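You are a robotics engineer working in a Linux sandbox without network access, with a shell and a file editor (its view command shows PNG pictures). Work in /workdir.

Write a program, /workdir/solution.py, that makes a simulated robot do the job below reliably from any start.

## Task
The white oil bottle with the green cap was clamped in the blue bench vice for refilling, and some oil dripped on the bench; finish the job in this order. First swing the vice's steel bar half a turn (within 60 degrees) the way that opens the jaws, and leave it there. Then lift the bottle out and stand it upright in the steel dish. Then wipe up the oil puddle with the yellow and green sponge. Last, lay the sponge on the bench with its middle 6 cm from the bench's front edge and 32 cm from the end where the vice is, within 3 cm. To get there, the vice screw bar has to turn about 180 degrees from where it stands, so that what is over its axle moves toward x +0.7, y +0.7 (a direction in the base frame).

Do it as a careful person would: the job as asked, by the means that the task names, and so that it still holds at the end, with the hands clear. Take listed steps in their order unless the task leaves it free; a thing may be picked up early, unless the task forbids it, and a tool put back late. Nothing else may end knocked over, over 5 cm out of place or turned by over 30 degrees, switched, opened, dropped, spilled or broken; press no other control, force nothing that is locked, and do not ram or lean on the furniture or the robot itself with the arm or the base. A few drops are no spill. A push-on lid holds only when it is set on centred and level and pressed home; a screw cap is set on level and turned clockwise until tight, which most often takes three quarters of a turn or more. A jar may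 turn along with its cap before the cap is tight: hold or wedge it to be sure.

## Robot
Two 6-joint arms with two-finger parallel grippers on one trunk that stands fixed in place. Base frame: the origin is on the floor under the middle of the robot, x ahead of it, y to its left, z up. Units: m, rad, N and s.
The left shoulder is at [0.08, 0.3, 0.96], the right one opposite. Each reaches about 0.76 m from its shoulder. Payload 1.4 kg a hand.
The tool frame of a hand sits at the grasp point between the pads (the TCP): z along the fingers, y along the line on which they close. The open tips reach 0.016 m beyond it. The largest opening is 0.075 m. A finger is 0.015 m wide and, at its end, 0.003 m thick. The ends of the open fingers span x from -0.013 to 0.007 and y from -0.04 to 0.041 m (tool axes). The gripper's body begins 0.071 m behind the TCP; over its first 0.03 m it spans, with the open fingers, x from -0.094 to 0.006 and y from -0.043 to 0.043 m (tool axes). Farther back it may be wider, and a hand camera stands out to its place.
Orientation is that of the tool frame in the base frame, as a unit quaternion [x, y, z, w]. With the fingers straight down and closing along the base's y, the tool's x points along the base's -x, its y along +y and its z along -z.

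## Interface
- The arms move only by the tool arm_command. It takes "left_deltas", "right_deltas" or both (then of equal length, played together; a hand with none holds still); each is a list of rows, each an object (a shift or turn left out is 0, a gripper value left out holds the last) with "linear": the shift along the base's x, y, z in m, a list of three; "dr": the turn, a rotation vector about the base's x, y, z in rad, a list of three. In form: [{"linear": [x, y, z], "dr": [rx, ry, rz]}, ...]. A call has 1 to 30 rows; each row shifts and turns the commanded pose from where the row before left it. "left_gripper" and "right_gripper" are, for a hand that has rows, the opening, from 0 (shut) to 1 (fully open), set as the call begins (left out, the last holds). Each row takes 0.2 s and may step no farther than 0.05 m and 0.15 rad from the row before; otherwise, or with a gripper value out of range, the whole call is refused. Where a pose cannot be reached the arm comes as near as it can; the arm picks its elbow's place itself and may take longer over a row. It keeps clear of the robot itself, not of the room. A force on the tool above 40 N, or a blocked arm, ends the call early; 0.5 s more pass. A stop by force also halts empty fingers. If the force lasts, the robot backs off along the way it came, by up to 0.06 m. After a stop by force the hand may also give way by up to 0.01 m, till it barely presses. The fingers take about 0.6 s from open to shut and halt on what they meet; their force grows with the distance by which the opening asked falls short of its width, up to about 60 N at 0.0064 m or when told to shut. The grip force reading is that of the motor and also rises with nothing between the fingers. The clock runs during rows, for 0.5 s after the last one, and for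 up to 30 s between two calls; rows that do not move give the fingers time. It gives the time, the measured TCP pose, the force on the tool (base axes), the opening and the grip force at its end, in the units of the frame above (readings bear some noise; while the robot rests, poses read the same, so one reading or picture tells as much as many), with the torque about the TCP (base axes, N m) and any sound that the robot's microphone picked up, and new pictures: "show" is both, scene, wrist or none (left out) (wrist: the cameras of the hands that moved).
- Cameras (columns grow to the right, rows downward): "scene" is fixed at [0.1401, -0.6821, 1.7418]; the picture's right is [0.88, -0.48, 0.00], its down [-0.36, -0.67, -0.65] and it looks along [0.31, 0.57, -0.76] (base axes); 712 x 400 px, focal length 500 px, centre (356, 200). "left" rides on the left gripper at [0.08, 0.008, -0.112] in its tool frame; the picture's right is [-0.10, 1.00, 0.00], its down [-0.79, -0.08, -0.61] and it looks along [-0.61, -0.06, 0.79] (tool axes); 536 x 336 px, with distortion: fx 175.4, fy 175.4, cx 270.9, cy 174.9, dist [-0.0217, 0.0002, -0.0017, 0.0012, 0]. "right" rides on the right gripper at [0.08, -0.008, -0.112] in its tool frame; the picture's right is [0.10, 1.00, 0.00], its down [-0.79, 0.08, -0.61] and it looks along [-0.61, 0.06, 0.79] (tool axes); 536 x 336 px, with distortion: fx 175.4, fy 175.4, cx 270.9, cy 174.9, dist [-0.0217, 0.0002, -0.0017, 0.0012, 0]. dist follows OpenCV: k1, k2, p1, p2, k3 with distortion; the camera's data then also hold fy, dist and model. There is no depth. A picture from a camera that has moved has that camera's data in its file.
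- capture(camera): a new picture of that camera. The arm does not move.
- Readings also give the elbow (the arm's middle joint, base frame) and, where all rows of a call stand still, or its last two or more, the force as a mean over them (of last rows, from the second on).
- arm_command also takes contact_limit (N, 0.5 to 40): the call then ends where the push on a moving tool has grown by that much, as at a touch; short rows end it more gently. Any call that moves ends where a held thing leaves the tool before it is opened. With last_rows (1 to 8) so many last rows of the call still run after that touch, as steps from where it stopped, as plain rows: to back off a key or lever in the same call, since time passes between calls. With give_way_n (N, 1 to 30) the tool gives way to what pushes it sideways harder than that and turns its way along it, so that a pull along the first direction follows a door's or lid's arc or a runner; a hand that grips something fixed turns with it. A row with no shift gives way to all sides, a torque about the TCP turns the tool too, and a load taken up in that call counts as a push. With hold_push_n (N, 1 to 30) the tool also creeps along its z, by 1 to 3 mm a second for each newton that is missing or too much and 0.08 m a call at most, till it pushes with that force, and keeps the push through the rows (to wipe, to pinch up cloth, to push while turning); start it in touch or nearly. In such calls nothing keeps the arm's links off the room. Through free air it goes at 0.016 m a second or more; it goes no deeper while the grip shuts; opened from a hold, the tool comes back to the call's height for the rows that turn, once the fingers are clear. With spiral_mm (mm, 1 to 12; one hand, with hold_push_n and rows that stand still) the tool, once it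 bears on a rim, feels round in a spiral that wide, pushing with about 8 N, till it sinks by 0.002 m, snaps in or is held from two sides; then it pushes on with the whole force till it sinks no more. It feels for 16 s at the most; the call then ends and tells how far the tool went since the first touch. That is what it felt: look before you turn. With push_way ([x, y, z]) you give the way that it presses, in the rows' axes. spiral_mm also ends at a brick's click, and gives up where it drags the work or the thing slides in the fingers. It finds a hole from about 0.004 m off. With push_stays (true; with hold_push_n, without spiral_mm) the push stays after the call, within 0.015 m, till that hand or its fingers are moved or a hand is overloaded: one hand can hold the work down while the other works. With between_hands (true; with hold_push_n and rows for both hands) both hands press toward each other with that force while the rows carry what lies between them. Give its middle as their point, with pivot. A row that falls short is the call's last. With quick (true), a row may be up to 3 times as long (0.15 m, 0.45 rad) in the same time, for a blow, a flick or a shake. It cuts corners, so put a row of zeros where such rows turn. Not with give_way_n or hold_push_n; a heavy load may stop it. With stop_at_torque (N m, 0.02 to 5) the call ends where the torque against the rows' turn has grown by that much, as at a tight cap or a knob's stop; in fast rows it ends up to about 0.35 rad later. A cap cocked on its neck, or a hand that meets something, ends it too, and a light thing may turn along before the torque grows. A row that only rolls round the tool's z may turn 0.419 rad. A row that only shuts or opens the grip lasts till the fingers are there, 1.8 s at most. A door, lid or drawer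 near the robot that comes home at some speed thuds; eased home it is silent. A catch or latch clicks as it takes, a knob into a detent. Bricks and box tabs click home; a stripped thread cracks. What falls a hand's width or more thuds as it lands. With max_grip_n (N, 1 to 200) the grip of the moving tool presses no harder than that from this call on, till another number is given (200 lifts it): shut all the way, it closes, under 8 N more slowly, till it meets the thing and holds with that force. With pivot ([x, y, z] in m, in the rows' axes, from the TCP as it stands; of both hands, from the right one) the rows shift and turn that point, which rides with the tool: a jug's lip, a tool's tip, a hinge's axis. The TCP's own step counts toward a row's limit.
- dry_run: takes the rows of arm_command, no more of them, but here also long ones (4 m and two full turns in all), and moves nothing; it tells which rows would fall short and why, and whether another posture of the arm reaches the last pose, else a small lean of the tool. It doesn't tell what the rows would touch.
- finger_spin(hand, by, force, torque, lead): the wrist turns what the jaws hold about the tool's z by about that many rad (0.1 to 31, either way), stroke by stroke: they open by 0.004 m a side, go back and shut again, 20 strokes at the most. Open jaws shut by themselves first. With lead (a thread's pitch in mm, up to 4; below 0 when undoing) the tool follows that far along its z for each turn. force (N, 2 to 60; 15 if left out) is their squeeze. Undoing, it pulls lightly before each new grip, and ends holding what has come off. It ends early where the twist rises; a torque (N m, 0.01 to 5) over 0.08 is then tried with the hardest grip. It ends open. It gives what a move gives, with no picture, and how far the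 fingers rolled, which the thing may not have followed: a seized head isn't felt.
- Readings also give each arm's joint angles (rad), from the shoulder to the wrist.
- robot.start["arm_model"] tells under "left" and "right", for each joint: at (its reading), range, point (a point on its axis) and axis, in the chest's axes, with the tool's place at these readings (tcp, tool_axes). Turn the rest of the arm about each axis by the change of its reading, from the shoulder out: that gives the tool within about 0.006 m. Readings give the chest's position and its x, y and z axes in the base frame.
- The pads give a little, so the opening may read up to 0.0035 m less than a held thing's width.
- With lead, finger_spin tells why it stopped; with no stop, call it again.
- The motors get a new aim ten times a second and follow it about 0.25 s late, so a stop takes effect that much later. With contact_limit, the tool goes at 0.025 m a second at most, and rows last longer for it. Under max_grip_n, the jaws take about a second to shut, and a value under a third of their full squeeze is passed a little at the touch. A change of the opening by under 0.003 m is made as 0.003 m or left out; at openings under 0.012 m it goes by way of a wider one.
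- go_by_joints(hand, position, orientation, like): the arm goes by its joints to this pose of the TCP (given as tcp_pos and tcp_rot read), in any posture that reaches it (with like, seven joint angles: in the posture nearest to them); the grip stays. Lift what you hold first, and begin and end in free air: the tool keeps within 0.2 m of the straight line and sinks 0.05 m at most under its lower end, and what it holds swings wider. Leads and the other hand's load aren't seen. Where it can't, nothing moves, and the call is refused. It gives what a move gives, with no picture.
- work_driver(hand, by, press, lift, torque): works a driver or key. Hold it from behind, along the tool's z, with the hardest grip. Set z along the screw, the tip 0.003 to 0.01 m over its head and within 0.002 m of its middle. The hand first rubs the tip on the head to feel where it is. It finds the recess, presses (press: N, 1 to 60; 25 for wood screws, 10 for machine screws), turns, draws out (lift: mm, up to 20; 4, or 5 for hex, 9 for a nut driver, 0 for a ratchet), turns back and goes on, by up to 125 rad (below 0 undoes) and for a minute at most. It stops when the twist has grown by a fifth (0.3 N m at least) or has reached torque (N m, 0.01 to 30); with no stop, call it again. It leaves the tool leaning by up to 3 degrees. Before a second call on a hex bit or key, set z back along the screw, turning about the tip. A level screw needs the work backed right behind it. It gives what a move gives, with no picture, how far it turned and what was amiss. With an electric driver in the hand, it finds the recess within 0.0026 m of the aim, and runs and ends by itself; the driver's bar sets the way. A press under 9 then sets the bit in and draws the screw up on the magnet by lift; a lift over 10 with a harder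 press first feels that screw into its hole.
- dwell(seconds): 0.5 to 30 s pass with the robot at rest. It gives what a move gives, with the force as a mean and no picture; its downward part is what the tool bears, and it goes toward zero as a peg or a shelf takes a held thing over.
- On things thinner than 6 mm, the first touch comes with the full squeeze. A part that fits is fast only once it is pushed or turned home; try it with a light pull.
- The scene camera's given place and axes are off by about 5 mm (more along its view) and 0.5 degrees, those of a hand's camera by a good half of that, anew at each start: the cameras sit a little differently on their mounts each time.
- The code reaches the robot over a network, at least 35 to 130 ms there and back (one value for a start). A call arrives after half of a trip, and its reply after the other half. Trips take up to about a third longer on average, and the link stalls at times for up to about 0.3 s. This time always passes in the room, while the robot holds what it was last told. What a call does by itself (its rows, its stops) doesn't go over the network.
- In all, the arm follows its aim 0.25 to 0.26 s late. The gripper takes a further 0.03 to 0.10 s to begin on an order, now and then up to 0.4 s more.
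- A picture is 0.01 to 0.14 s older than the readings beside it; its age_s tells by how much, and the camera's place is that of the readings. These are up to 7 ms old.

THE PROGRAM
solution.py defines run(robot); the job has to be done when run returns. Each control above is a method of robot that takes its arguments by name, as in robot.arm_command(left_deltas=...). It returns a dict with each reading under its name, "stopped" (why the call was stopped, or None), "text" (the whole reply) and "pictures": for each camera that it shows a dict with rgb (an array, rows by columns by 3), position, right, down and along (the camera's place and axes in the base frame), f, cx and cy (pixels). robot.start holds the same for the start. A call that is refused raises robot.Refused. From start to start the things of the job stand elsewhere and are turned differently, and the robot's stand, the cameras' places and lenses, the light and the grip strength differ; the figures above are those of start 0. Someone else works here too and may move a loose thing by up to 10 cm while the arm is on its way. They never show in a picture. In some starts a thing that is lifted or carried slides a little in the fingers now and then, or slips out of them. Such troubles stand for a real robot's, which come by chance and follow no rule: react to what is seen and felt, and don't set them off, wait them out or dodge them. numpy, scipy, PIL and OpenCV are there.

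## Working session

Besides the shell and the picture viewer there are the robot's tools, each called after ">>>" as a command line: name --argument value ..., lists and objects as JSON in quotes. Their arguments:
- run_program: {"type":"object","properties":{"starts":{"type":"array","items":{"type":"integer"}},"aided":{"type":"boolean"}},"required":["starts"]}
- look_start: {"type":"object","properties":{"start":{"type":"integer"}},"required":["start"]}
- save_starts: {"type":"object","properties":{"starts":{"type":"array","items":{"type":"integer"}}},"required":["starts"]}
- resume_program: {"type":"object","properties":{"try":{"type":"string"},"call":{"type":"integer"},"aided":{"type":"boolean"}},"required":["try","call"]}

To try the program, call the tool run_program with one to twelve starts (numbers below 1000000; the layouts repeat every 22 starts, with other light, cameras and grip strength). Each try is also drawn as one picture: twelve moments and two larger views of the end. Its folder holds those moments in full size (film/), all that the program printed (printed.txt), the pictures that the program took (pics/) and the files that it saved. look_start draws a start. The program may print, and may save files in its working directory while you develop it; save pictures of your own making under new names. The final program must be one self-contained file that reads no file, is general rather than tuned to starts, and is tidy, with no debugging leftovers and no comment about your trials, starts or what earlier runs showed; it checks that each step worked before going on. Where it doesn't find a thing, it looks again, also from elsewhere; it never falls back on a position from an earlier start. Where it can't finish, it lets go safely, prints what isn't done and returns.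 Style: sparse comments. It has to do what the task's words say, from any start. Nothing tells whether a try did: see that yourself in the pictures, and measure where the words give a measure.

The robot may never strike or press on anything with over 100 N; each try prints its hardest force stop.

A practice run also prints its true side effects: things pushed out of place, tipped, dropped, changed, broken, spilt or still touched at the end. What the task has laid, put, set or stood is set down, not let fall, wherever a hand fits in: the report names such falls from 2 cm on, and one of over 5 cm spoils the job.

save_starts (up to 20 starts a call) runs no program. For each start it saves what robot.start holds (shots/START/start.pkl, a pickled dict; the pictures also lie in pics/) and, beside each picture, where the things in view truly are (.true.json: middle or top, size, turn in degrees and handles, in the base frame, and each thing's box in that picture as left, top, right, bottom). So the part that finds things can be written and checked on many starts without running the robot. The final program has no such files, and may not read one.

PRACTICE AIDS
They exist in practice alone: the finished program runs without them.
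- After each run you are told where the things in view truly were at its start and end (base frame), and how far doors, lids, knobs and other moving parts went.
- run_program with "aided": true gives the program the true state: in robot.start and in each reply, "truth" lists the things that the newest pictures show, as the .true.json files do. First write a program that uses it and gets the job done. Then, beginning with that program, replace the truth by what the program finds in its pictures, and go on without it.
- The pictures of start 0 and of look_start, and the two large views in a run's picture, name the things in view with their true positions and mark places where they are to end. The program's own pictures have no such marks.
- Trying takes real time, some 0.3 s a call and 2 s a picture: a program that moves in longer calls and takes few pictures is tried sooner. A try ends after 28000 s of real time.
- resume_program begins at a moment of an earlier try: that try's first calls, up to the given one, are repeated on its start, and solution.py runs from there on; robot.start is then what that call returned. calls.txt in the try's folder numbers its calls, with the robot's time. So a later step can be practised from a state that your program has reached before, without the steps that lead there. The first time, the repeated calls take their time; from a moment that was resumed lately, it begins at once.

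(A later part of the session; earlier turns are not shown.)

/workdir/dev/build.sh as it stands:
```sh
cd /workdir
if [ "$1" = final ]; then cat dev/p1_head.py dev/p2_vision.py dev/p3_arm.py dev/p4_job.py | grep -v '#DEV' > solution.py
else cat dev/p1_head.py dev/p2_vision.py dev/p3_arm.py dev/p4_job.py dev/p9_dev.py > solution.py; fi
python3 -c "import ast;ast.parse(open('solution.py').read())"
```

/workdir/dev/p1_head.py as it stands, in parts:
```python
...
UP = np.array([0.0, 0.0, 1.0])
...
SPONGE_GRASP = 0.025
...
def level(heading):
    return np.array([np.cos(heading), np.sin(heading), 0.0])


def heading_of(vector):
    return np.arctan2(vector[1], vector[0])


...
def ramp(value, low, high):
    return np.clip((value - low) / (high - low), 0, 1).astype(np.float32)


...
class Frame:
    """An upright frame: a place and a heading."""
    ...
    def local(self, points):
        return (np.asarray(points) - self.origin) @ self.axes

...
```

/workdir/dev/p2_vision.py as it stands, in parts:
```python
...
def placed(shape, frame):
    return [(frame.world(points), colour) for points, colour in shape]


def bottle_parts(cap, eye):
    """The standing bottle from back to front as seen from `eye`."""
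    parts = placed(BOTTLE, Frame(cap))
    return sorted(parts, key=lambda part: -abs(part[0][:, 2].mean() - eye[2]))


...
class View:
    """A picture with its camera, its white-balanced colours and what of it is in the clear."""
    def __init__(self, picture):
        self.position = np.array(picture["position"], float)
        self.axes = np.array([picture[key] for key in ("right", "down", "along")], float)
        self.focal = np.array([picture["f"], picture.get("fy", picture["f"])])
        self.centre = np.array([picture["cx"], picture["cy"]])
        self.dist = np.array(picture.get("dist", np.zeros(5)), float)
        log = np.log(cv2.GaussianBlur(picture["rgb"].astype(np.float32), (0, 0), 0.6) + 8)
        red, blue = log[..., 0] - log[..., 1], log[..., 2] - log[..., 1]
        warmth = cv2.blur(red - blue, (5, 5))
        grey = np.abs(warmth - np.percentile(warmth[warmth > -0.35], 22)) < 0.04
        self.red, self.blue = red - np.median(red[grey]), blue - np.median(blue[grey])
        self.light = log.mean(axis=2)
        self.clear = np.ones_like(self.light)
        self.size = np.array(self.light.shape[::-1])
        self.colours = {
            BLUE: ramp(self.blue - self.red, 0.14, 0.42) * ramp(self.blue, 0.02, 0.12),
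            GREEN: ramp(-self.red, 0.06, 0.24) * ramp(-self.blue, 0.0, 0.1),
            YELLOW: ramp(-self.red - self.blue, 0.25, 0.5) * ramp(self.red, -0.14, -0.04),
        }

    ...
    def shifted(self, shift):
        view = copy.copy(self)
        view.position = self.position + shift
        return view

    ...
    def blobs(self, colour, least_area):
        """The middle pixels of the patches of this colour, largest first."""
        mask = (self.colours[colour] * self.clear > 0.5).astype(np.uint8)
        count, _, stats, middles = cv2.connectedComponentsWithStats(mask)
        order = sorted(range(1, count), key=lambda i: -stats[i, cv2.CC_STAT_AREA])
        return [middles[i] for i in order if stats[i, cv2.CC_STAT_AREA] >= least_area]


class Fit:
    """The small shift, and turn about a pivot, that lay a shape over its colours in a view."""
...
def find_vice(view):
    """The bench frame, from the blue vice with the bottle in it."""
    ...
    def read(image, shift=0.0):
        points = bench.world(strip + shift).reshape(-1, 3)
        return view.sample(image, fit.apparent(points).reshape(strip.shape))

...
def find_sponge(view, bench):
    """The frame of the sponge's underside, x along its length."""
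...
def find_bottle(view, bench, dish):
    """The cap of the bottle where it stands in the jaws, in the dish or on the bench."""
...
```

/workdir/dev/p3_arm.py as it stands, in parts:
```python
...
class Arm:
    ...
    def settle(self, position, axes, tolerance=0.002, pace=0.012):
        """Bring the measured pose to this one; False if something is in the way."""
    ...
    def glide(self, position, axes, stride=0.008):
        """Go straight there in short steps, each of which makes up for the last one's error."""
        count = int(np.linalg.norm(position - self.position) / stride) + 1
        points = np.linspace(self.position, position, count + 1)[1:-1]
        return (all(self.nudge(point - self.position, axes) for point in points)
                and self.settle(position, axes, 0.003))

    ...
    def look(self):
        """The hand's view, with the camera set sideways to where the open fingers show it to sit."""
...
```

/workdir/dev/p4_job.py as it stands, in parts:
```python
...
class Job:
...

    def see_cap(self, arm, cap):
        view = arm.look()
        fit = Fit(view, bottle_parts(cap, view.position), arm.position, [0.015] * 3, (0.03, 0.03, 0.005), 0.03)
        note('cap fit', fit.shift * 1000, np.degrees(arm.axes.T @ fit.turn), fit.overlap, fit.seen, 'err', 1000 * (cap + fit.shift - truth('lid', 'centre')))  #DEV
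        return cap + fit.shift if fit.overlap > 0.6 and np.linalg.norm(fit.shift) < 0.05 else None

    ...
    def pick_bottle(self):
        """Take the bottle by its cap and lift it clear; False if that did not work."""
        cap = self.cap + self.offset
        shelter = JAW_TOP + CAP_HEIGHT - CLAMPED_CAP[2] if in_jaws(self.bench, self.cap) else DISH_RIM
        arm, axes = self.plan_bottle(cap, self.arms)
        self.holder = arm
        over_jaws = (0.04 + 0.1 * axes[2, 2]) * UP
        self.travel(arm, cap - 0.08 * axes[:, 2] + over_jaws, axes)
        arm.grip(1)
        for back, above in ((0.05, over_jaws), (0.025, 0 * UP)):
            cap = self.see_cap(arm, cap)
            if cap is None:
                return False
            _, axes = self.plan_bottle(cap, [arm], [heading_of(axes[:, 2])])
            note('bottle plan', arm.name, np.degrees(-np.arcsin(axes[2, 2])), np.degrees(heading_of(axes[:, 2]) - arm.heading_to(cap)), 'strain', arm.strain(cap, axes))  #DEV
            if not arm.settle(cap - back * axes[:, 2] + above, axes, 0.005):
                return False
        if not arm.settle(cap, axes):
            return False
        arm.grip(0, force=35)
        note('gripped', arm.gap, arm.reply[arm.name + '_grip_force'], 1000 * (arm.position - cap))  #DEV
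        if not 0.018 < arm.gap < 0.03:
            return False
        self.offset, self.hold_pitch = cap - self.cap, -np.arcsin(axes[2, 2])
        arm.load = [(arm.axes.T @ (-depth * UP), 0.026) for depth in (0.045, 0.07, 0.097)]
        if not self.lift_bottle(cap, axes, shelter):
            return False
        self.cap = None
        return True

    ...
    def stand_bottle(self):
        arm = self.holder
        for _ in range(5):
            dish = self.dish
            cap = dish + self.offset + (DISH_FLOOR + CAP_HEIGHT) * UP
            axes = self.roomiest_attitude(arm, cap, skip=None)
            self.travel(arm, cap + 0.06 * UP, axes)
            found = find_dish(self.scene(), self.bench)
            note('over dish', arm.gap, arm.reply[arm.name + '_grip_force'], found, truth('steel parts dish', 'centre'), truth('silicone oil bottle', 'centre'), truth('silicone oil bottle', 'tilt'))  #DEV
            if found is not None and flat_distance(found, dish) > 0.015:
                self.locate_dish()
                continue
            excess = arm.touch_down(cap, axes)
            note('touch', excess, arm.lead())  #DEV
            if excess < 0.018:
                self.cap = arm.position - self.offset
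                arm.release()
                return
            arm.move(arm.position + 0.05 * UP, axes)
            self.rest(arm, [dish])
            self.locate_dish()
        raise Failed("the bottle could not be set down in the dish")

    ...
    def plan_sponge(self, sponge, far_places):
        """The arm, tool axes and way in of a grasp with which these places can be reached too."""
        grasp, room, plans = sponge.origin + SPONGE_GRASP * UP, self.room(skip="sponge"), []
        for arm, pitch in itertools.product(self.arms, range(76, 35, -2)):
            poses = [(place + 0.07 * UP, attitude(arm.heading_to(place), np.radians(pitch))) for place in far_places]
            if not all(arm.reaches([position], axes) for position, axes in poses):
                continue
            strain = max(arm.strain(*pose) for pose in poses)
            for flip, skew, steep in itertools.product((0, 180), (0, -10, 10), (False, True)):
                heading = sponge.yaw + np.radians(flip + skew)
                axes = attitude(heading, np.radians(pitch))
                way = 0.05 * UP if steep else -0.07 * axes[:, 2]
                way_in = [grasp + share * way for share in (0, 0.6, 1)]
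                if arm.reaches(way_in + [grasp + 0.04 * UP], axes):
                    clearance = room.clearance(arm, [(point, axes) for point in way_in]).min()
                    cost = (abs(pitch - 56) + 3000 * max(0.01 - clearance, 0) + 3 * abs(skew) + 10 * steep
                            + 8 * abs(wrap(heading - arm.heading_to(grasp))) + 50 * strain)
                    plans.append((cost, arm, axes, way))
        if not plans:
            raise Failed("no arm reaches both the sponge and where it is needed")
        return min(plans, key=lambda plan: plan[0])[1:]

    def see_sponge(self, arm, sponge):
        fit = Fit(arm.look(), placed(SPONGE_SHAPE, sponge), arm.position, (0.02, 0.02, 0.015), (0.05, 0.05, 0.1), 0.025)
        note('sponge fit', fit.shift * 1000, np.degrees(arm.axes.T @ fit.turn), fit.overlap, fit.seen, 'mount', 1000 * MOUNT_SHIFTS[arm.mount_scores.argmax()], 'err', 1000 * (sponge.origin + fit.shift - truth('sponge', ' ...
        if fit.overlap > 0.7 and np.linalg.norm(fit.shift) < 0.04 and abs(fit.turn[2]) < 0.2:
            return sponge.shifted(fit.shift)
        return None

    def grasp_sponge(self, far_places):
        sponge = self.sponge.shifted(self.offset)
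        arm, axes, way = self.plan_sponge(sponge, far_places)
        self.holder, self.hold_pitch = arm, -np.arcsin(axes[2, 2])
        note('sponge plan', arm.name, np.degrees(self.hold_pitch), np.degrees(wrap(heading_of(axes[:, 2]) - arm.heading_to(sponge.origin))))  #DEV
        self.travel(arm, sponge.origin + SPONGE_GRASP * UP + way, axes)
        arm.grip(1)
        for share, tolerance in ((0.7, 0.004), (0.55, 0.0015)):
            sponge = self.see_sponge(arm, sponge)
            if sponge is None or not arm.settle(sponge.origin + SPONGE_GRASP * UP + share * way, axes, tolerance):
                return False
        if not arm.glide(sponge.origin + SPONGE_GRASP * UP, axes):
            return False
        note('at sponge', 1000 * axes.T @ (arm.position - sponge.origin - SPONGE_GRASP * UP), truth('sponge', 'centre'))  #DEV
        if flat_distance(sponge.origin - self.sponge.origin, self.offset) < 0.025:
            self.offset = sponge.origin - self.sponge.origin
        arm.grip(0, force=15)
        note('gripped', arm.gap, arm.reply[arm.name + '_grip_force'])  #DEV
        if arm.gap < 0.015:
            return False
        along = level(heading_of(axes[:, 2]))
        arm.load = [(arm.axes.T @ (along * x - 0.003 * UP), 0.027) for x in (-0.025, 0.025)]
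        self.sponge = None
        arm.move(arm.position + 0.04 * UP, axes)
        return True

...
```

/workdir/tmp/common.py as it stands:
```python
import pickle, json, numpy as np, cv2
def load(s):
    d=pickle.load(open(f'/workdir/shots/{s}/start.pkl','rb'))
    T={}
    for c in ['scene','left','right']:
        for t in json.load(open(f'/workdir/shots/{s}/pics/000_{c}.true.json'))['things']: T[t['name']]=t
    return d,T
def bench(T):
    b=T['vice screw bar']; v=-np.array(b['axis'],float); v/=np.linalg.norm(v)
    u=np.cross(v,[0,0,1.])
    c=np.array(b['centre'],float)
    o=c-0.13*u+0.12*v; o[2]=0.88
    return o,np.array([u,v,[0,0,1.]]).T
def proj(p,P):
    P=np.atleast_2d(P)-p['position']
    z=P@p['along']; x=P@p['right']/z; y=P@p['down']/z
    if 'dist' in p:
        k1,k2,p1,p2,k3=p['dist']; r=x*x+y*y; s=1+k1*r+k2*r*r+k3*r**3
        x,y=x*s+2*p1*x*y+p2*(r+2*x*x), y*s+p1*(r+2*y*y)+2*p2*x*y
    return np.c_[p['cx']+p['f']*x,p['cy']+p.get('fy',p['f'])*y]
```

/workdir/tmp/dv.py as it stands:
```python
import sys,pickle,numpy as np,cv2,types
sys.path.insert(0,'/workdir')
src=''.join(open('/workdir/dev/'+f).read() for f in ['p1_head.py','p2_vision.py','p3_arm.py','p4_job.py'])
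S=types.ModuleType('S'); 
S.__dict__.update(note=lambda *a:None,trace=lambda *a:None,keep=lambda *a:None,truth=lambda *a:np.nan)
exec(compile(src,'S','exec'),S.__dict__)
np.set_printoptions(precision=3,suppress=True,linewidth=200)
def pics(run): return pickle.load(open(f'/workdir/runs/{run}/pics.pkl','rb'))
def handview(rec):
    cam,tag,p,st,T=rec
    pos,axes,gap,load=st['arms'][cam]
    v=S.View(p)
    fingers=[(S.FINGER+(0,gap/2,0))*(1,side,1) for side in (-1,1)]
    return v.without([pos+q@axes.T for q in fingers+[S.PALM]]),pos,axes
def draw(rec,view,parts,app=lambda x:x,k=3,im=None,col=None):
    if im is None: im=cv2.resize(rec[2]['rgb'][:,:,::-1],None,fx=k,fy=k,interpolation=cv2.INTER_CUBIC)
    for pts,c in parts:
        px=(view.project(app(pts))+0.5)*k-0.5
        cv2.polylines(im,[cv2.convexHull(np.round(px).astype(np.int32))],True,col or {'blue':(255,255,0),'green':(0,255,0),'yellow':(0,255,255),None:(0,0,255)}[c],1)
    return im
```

View /workdir/tmp/v.png

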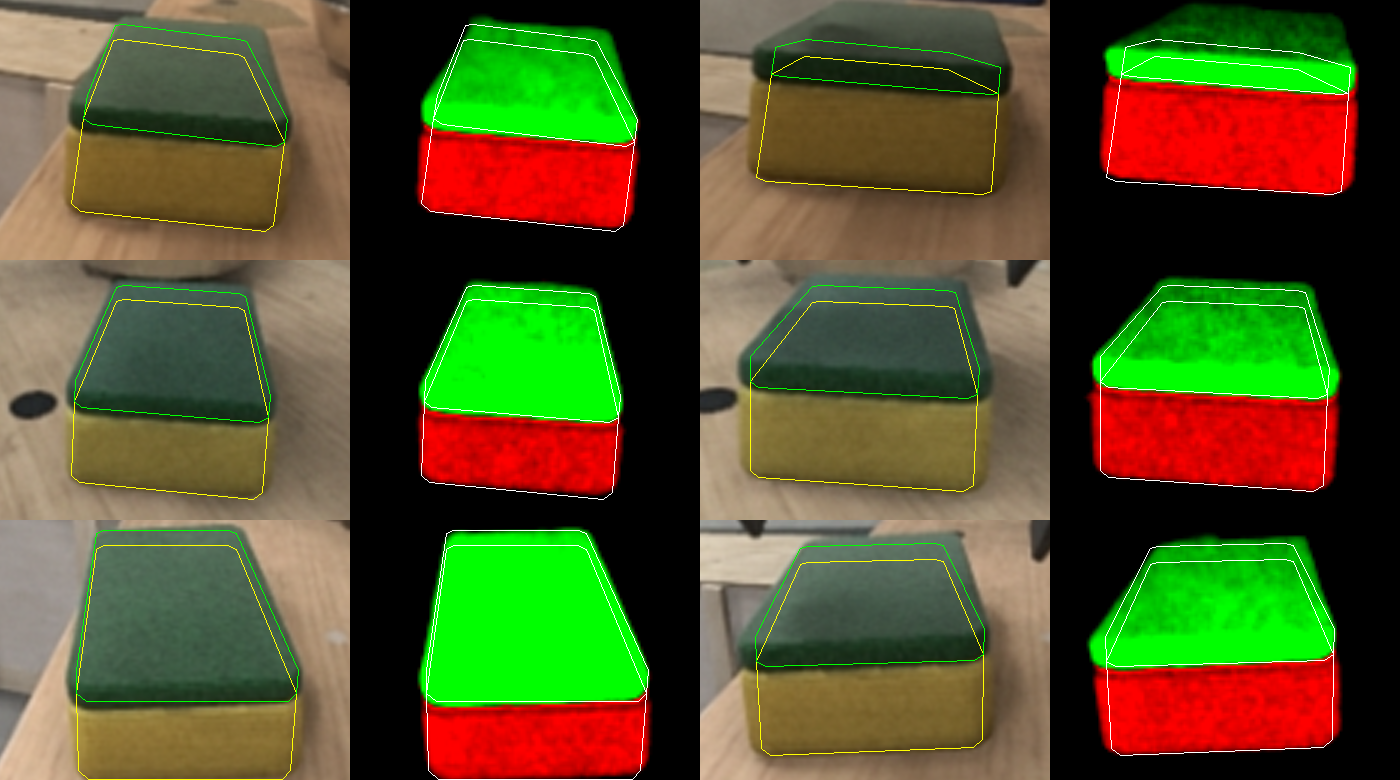

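```bash
cd /workdir/tmp && cat > t12.py <<'E'
from dv import *
import glob,sys
def norm(m,k=7,lo=0.12,hi=0.3):
    peak=cv2.blur(cv2.dilate(cv2.blur(m,(3,3)),np.ones((k,k),np.uint8)),(3,3))
    return np.clip(m/np.maximum(peak,1e-3),0,1)*S.ramp(peak,lo,hi)
def variants(view):
    yield 'base',view
    v=view.shifted(0); v.colours={k:norm(m) for k,m in view.colours.items()}; yield 'norm',v
    v=view.shifted(0); v.colours=dict(view.colours); v.colours['green']=S.ramp(-view.red,0.02,0.12)*S.ramp(-view.blue,-0.02,0.06); yield 'low',v
    v=view.shifted(0); v.colours=dict(view.colours); v.colours['green']=S.ramp(-view.red-view.blue,0.06,0.24)*S.ramp(-view.red,0.0,0.06)*S.ramp(-view.blue,-0.04,0.02); yield 'sum',v
res={}
for r in sorted(glob.glob('../runs/0*')):
    r=r.split('/')[-1]
    if r[:3] not in ('008','011','013'): continue
    recs=[rec for rec in pics(r) if 'see_sponge' in rec[1]][:2]
    if len(recs)<2: continue
    out={}
    for rec in recs:
        view,pos,axes=handview(rec); T=rec[4]['sponge']
        sp=S.Frame(np.r_[T['centre'][:2],0.88],rec[3]['job']['sponge'][1]); parts=S.placed(S.SPONGE_SHAPE,sp)
        H=S.Frame((0,0,0),S.heading_of(axes[:,2]))
        for name,v in variants(view):
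            fit=S.Fit(v,parts,pos,(0.02,0.02,0.015),(0.05,0.05,0.1),0.025)
            out.setdefault(name,[]).append(np.r_[1000*H.local(fit.shift),np.degrees(H.local(fit.turn)),100*fit.overlap])
    print(r,'pitch',round(-np.degrees(np.arcsin(axes[2,2]))))
    for k,v in out.items():
        res.setdefault(k,[]).append(v)
        if r in('013_start11','013_start21','013_start20'): print('   ',k,v[0].round(0),v[1].round(0))
for k,v in res.items():
    v=np.array(v); print(k,'mean',v.mean((0,1)).round(1),'rms diff',np.sqrt(((v[:,0]-v[:,1])**2).mean(0)).round(1),'sd',v.std((0,1)).round(1))
E
python3 t12.py
```

```text
008_start0 pitch 56
008_start19 pitch 56
008_start2 pitch 44
011_start1 pitch 54
011_start19 pitch 56
011_start3 pitch 56
013_start11 pitch 40
    base [ 16. -10.  -2.   3.   4.   5.  80.] [28. -4. -3.  1. 12. 11. 81.]
    norm [13. -6. -2.  1.  2.  3. 87.] [16. -2. -2. -0.  3.  4. 84.]
    low [ 9. -5. -1.  0.  2.  2. 90.] [12. -1. -1. -1.  2.  3. 90.]
    sum [ 9. -5. -1.  0.  1.  2. 90.] [14. -2. -2. -0.  2.  4. 86.]
013_start15 pitch 46
013_start20 pitch 48
    base [ -7. -12.   5.  -4.   1.   4.  90.] [ -1. -10.   1.  -4.   2.   7.  82.]
    norm [ -7. -11.   6.  -4.   1.   4.  91.] [-4. -9.  3. -5.  1.  5. 87.]
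    low [ -9. -15.   7.  -2.   1.   5.  88.] [-7. -8.  4. -6. -0.  4. 89.]
    sum [-10. -16.   8.  -1.   0.   5.  87.] [-7. -8.  4. -6. -0.  4. 89.]
013_start21 pitch 44
    base [10. -5.  9. -1.  0. -0. 86.] [14.  0.  6. -3.  1.  0. 77.]
    norm [ 9. -4.  9. -2. -0. -0. 89.] [11. -1.  7. -2. -1.  0. 86.]
    low [ 6. -4.  9. -2. -2. -1. 89.] [ 9. -1.  8. -3. -2.  0. 87.]
    sum [ 5. -4. 10. -2. -2. -0. 89.] [ 8. -0.  8. -3. -2. -0. 87.]
base mean [ 6.2 -1.8  1.3  0.5  1.9  0.9 86.8] rms diff [4.5 3.9 2.2 1.3 2.6 2.1 4.4] sd [7.1 5.8 3.2 2.5 2.6 4.3 4.1]
norm mean [ 4.8 -1.3  1.7  0.2  1.1  0.3 89.1] rms diff [1.7 2.9 1.8 1.  0.6 0.9 2.1] sd [5.2 5.  3.2 2.6 1.2 3.2 2. ]
low mean [ 2.4 -1.3  2.7  0.2  0.2 -0.  90.1] rms diff [1.7 3.5 1.6 1.7 0.6 0.7 0.9] sd [4.9 5.2 3.1 2.4 1.2 3.2 1. ]
sum mean [ 2.  -1.4  3.   0.2  0.1  0.  89.6] rms diff [2.3 3.6 1.8 1.7 0.6 1.  1.5] sd [5.2 5.4 3.1 2.3 1.3 3.3 1.3]
```

```bash
cd /workdir/tmp && cat > t13.py <<'E'
from dv import *
from common import load,bench as tb
import glob,sys
def norm(m,k=7,lo=0.15,hi=0.4):
    peak=cv2.blur(cv2.dilate(cv2.blur(m,(3,3)),np.ones((k,k),np.uint8)),(3,3))
    return np.clip(m/np.maximum(peak,1e-3),0,1)*S.ramp(peak,lo,hi)
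def variants(view):
    yield 'base',view
    def w(g):
        v=view.shifted(0); v.colours=dict(view.colours,green=g); return v
    mid=S.ramp(-view.red,0.03,0.16)*S.ramp(-view.blue,-0.02,0.07)
    yield 'mid',w(mid)
    yield 'midn',w(norm(mid))
    yield 'low',w(S.ramp(-view.red,0.02,0.12)*S.ramp(-view.blue,-0.02,0.06))
res={}
for r in sorted(glob.glob('../runs/0*')):
    r=r.split('/')[-1]
    if r[:3] not in ('008','011','013'): continue
    for what in ('see_sponge','see_cap'):
        recs=[rec for rec in pics(r) if what in rec[1]][:2]
        if len(recs)<2 or r=='008_start11': continue
        out={}
        for rec in recs:
            view,pos,axes=handview(rec); H=S.Frame((0,0,0),S.heading_of(axes[:,2]))
            for name,v in variants(view):
                if what=='see_sponge':
                    sp=S.Frame(np.r_[rec[4]['sponge']['centre'][:2],0.88],rec[3]['job']['sponge'][1])
                    fit=S.Fit(v,S.placed(S.SPONGE_SHAPE,sp),pos,(0.02,0.02,0.015),(0.05,0.05,0.1),0.025)
                else:
                    fit=S.Fit(v,S.bottle_parts(np.array(rec[4]['lid']['centre']),view.position),pos,[0.015]*3,(0.03,0.03,0.005),0.03)
                out.setdefault(name,[]).append(np.r_[1000*H.local(fit.shift),np.degrees(H.local(fit.turn)),100*fit.overlap])
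        for k,v in out.items(): res.setdefault((what,k),[]).append(v)
for k,v in res.items():
    v=np.array(v); print(k,'mean',v.mean((0,1)).round(1),'rms diff',np.sqrt(((v[:,0]-v[:,1])**2).mean(0)).round(1),'min ov',v[...,-1].min().round())
sc={}
for s in range(0,40):
    d,T=load(s); o,B=tb(T); true=S.Frame(o+0.13*B[:,0],S.heading_of(B[:,0]))
    view=S.View(d['pictures']['scene']); f=S.find_vice(view)
    if f is None: continue
    e=f.origin-true.origin
    for name,v in variants(view):
        sp=S.find_sponge(v,f); cap=S.find_bottle(v,f,np.array([9,9,0]))
        sc.setdefault(name,[]).append(np.r_[(1000*(sp.origin-T['sponge']['centre']-e))[:2] if sp else [np.nan]*2,1000*(cap-T['lid']['centre']-e)[:2] if cap is not None else [np.nan]*2,len(v.blobs('green',20))])
for k,v in sc.items():
    v=np.array(v); print(k,np.isnan(v).sum(0),np.sqrt(np.nanmean(v**2,0)).round(1),np.nanmax(np.abs(v),0).round())
E
python3 t13.py
```

```text
('see_sponge', 'base') mean [ 6.2 -1.8  1.3  0.5  1.9  0.9 86.8] rms diff [4.5 3.9 2.2 1.3 2.6 2.1 4.4] min ov 77.0
('see_sponge', 'mid') mean [ 3.2 -1.2  2.3  0.1  0.5  0.1 90.1] rms diff [2.  2.9 1.4 1.  0.6 0.7 1.4] min ov 86.0
('see_sponge', 'midn') mean [ 3.1 -1.3  2.3  0.1  0.5  0.1 90.1] rms diff [1.7 3.4 1.3 1.4 0.4 0.6 0.9] min ov 87.0
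('see_sponge', 'low') mean [ 2.4 -1.3  2.7  0.2  0.2 -0.  90.1] rms diff [1.7 3.5 1.6 1.7 0.6 0.7 0.9] min ov 87.0
('see_cap', 'base') mean [12.5  0.8  7.8  1.   1.8  0.  80.6] rms diff [40.   3.  29.5  1.8  3.7  0.2 22.9] min ov 1.0
('see_cap', 'mid') mean [ 8.8  0.7  7.3  0.9  2.2  0.1 84.9] rms diff [31.   3.8 29.   1.5  5.2  0.2  5.8] min ov 67.0
('see_cap', 'midn') mean [ 8.6  0.9  7.4  0.8  2.4  0.1 85. ] rms diff [29.5  3.  29.   0.9  5.3  0.2  5.4] min ov 66.0
('see_cap', 'low') mean [ 4.1  0.9  7.1  0.8  2.4  0.  85.4] rms diff [23.5  2.9 29.3  0.9  5.7  0.2  5.4] min ov 66.0Traceback (most recent call last):
  File "/workdir/tmp/t13.py", line 43, in <module>
    sc.setdefault(name,[]).append(np.r_[(1000*(sp.origin-T['sponge']['centre']-e))[:2] if sp else [np.nan]*2,1000*(cap-T['lid']['centre']-e)[:2] if cap is not None else [np.nan]*2,len(v.blobs('green',20))])
                                                                                                                       ~^^^^^^^
KeyError: 'lid'
```

```bash
cd /workdir/tmp && sed -i "s/cap-T\['lid'\]\['centre'\]-e/cap-T['silicone oil bottle']['centre']-e/; s/np.array(rec\[4\]\['lid'\]\['centre'\])/np.array(rec[4]['silicone oil bottle']['centre'])+0.057*S.UP/" t13.py && sed -i "s/        for k,v in out.items(): res/        if what=='see_cap': print(r,[np.array(out[k])[:,[0,1,2,6]].round().astype(int).tolist() for k in ('base','mid')])\n        for k,v in out.items(): res/" t13.py && python3 t13.py | grep -v see_sponge
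```

```text
008_start0 [[[13, -2, 2, 84], [10, -2, -1, 86]], [[10, -3, 1, 86], [8, -2, -1, 89]]]
008_start19 [[[8, 4, 8, 85], [4, 5, 5, 88]], [[5, 4, 5, 88], [4, 5, 5, 89]]]
008_start2 [[[10, -8, 0, 82], [5, -6, -3, 86]], [[8, -7, -1, 85], [4, -6, -3, 88]]]
011_start1 [[[7, 1, 5, 84], [3, 0, 3, 89]], [[5, 1, 6, 87], [3, 0, 4, 90]]]
011_start11 [[[15, 1, 13, 84], [10, 0, 11, 89]], [[11, 1, 12, 87], [10, -1, 11, 91]]]
011_start19 [[[7, 2, 7, 87], [6, 5, 5, 89]], [[6, 3, 7, 88], [5, 5, 5, 90]]]
011_start20 [[[6, 2, 38, 81], [-25, -2, -23, 81]], [[1, 2, 35, 80], [-34, -1, -22, 82]]]
011_start21 [[[9, 8, 32, 81], [135, 3, -4, 1]], [[5, 8, 30, 84], [83, -3, -15, 73]]]
011_start3 [[[9, 0, 8, 84], [6, -3, 4, 85]], [[8, 0, 8, 87], [5, -3, 4, 87]]]
013_start11 [[[15, 1, 13, 84], [9, 1, 12, 91]], [[12, 1, 12, 86], [8, 1, 12, 89]]]
013_start15 [[[12, 1, 26, 86], [0, -2, 18, 85]], [[11, 1, 27, 80], [-1, -2, 18, 87]]]
013_start20 [[[6, 2, 34, 78], [57, -1, -19, 64]], [[3, 3, 36, 81], [67, -2, -13, 67]]]
013_start21 [[[10, 8, 34, 81], [-24, 3, -25, 83]], [[5, 8, 31, 82], [-25, 7, -25, 83]]]
('see_cap', 'base') mean [12.5  0.8  7.8  1.   1.8  0.  80.6] rms diff [40.   3.  29.5  1.8  3.7  0.2 22.9] min ov 1.0
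('see_cap', 'mid') mean [ 8.8  0.7  7.3  0.9  2.2  0.1 84.9] rms diff [31.   3.8 29.   1.5  5.2  0.2  5.8] min ov 67.0
('see_cap', 'midn') mean [ 8.6  0.9  7.4  0.8  2.4  0.1 85. ] rms diff [29.5  3.  29.   0.9  5.3  0.2  5.4] min ov 66.0
('see_cap', 'low') mean [ 4.1  0.9  7.1  0.8  2.4  0.  85.4] rms diff [23.5  2.9 29.3  0.9  5.7  0.2  5.4] min ov 66.0
base [0 0 0 0 0] [2.8 3.  1.8 1.6 3.3] [ 7. 11.  4.  4.  6.]
mid [0 0 0 0 0] [2.8 3.1 1.9 1.6 4.9] [ 7. 11.  4.  4.  7.]
midn [0 0 0 0 0] [2.8 3.1 1.9 1.5 7.1] [ 7. 11.  4.  4. 12.]
low [0 0 0 0 0] [2.8 3.1 1.9 1.6 6.6] [ 6. 11.  4.  4. 11.]
```

```bash
cd /workdir && python3 - <<'E'
def sub(f,a,b,n=1):
    s=open(f).read(); assert s.count(a)>=1,(f,a); assert n!=1 or s.count(a)==1,(f,a,s.count(a)); open(f,'w').write(s.replace(a,b))
J='dev/p4_job.py'; V='dev/p2_vision.py'
sub(V,"ramp(-self.red, 0.06, 0.24) * ramp(-self.blue, 0.0, 0.1)","ramp(-self.red, 0.03, 0.16) * ramp(-self.blue, -0.02, 0.07)")
sub(J,'''    def see_cap(self, arm, cap):
        view = arm.look()
        fit = Fit(view, bottle_parts(cap, view.position), arm.position, [0.015] * 3, (0.03, 0.03, 0.005), 0.03)
''','''    def see_cap(self, arm, cap, doubt):
        view = arm.look()
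        fit = Fit(view, bottle_parts(cap, view.position), arm.position, [0.015] * 3, (0.03, 0.03, 0.005), doubt)
''')
sub(J,"np.linalg.norm(fit.shift) < 0.05 else None","np.linalg.norm(fit.shift) < 1.3 * doubt else None")
sub(J,'''        for back, above in ((0.05, over_jaws), (0.025, 0 * UP)):
            cap = self.see_cap(arm, cap)
''','''        for doubt, back, above in ((0.04, 0.05, over_jaws), (0.015, 0.025, 0 * UP)):
            cap = self.see_cap(arm, cap, doubt)
''')
sub(J,'''        cap = self.cap + self.offset
        shelter''','''        cap = self.cap + self.offset + 0.008 * UP
        shelter''')
sub(J,'''        for share, tolerance in ((0.7, 0.004), (0.55, 0.0015)):
            sponge = self.see_sponge(arm, sponge)
            if sponge is None or not arm.settle(sponge.origin + SPONGE_GRASP * UP + share * way, axes, tolerance):
                return False
        if not arm.glide(sponge.origin + SPONGE_GRASP * UP, axes):
            return False
''','''        for _ in range(5):
            sponge = self.see_sponge(arm, sponge)
            if sponge is None:
                return False
            grasp = sponge.origin + SPONGE_GRASP * UP
            miss = axes.T @ (grasp + way * 0.036 / way[2] - arm.position)
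            if abs(miss[1]) < 0.0025 and np.linalg.norm(miss) < 0.008:
                break
            if not arm.settle(arm.position + axes @ miss, axes, 0.0015):
                return False
        if not arm.glide(grasp, axes):
            return False
''')
sub(J,"arm.position - sponge.origin - SPONGE_GRASP * UP), truth","arm.position - grasp), truth")
sub(J,"way = 0.05 * UP if steep else -0.07 * axes[:, 2]","way = 0.065 * UP - (0 if steep else 0.04) * level(heading)")
E
grep -n "SPONGE_GRASP \* UP + way" dev/p4_job.py; sh dev/build.sh; cd tmp; python3 t4.py | cut -d'|' -f3 | tr '\n' ';'
```

```text
413:        self.travel(arm, sponge.origin + SPONGE_GRASP * UP + way, axes)
 sponge r 54 strain 0.00; sponge r 48 strain 0.00; sponge r 50 strain 0.01; sponge r 56 strain 0.00; sponge r 48 strain 0.00; sponge r 54 strain 0.00; sponge r 48 strain 0.00; sponge r 54 strain 0.00; sponge r 54 strain 0.00; sponge r 52 strain 0.00; sponge r 52 strain 0.00; sponge r 40 strain 0.00; sponge r 56 strain 0.00; sponge r 54 strain 0.00; sponge r 48 strain 0.00; sponge r 44 strain 0.00; sponge r 56 strain 0.00; sponge r 52 strain 0.00; sponge r 48 strain 0.00; sponge l 56 strain 0.00; sponge r 48 strain 0.00; sponge r 44 strain 0.00;
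```

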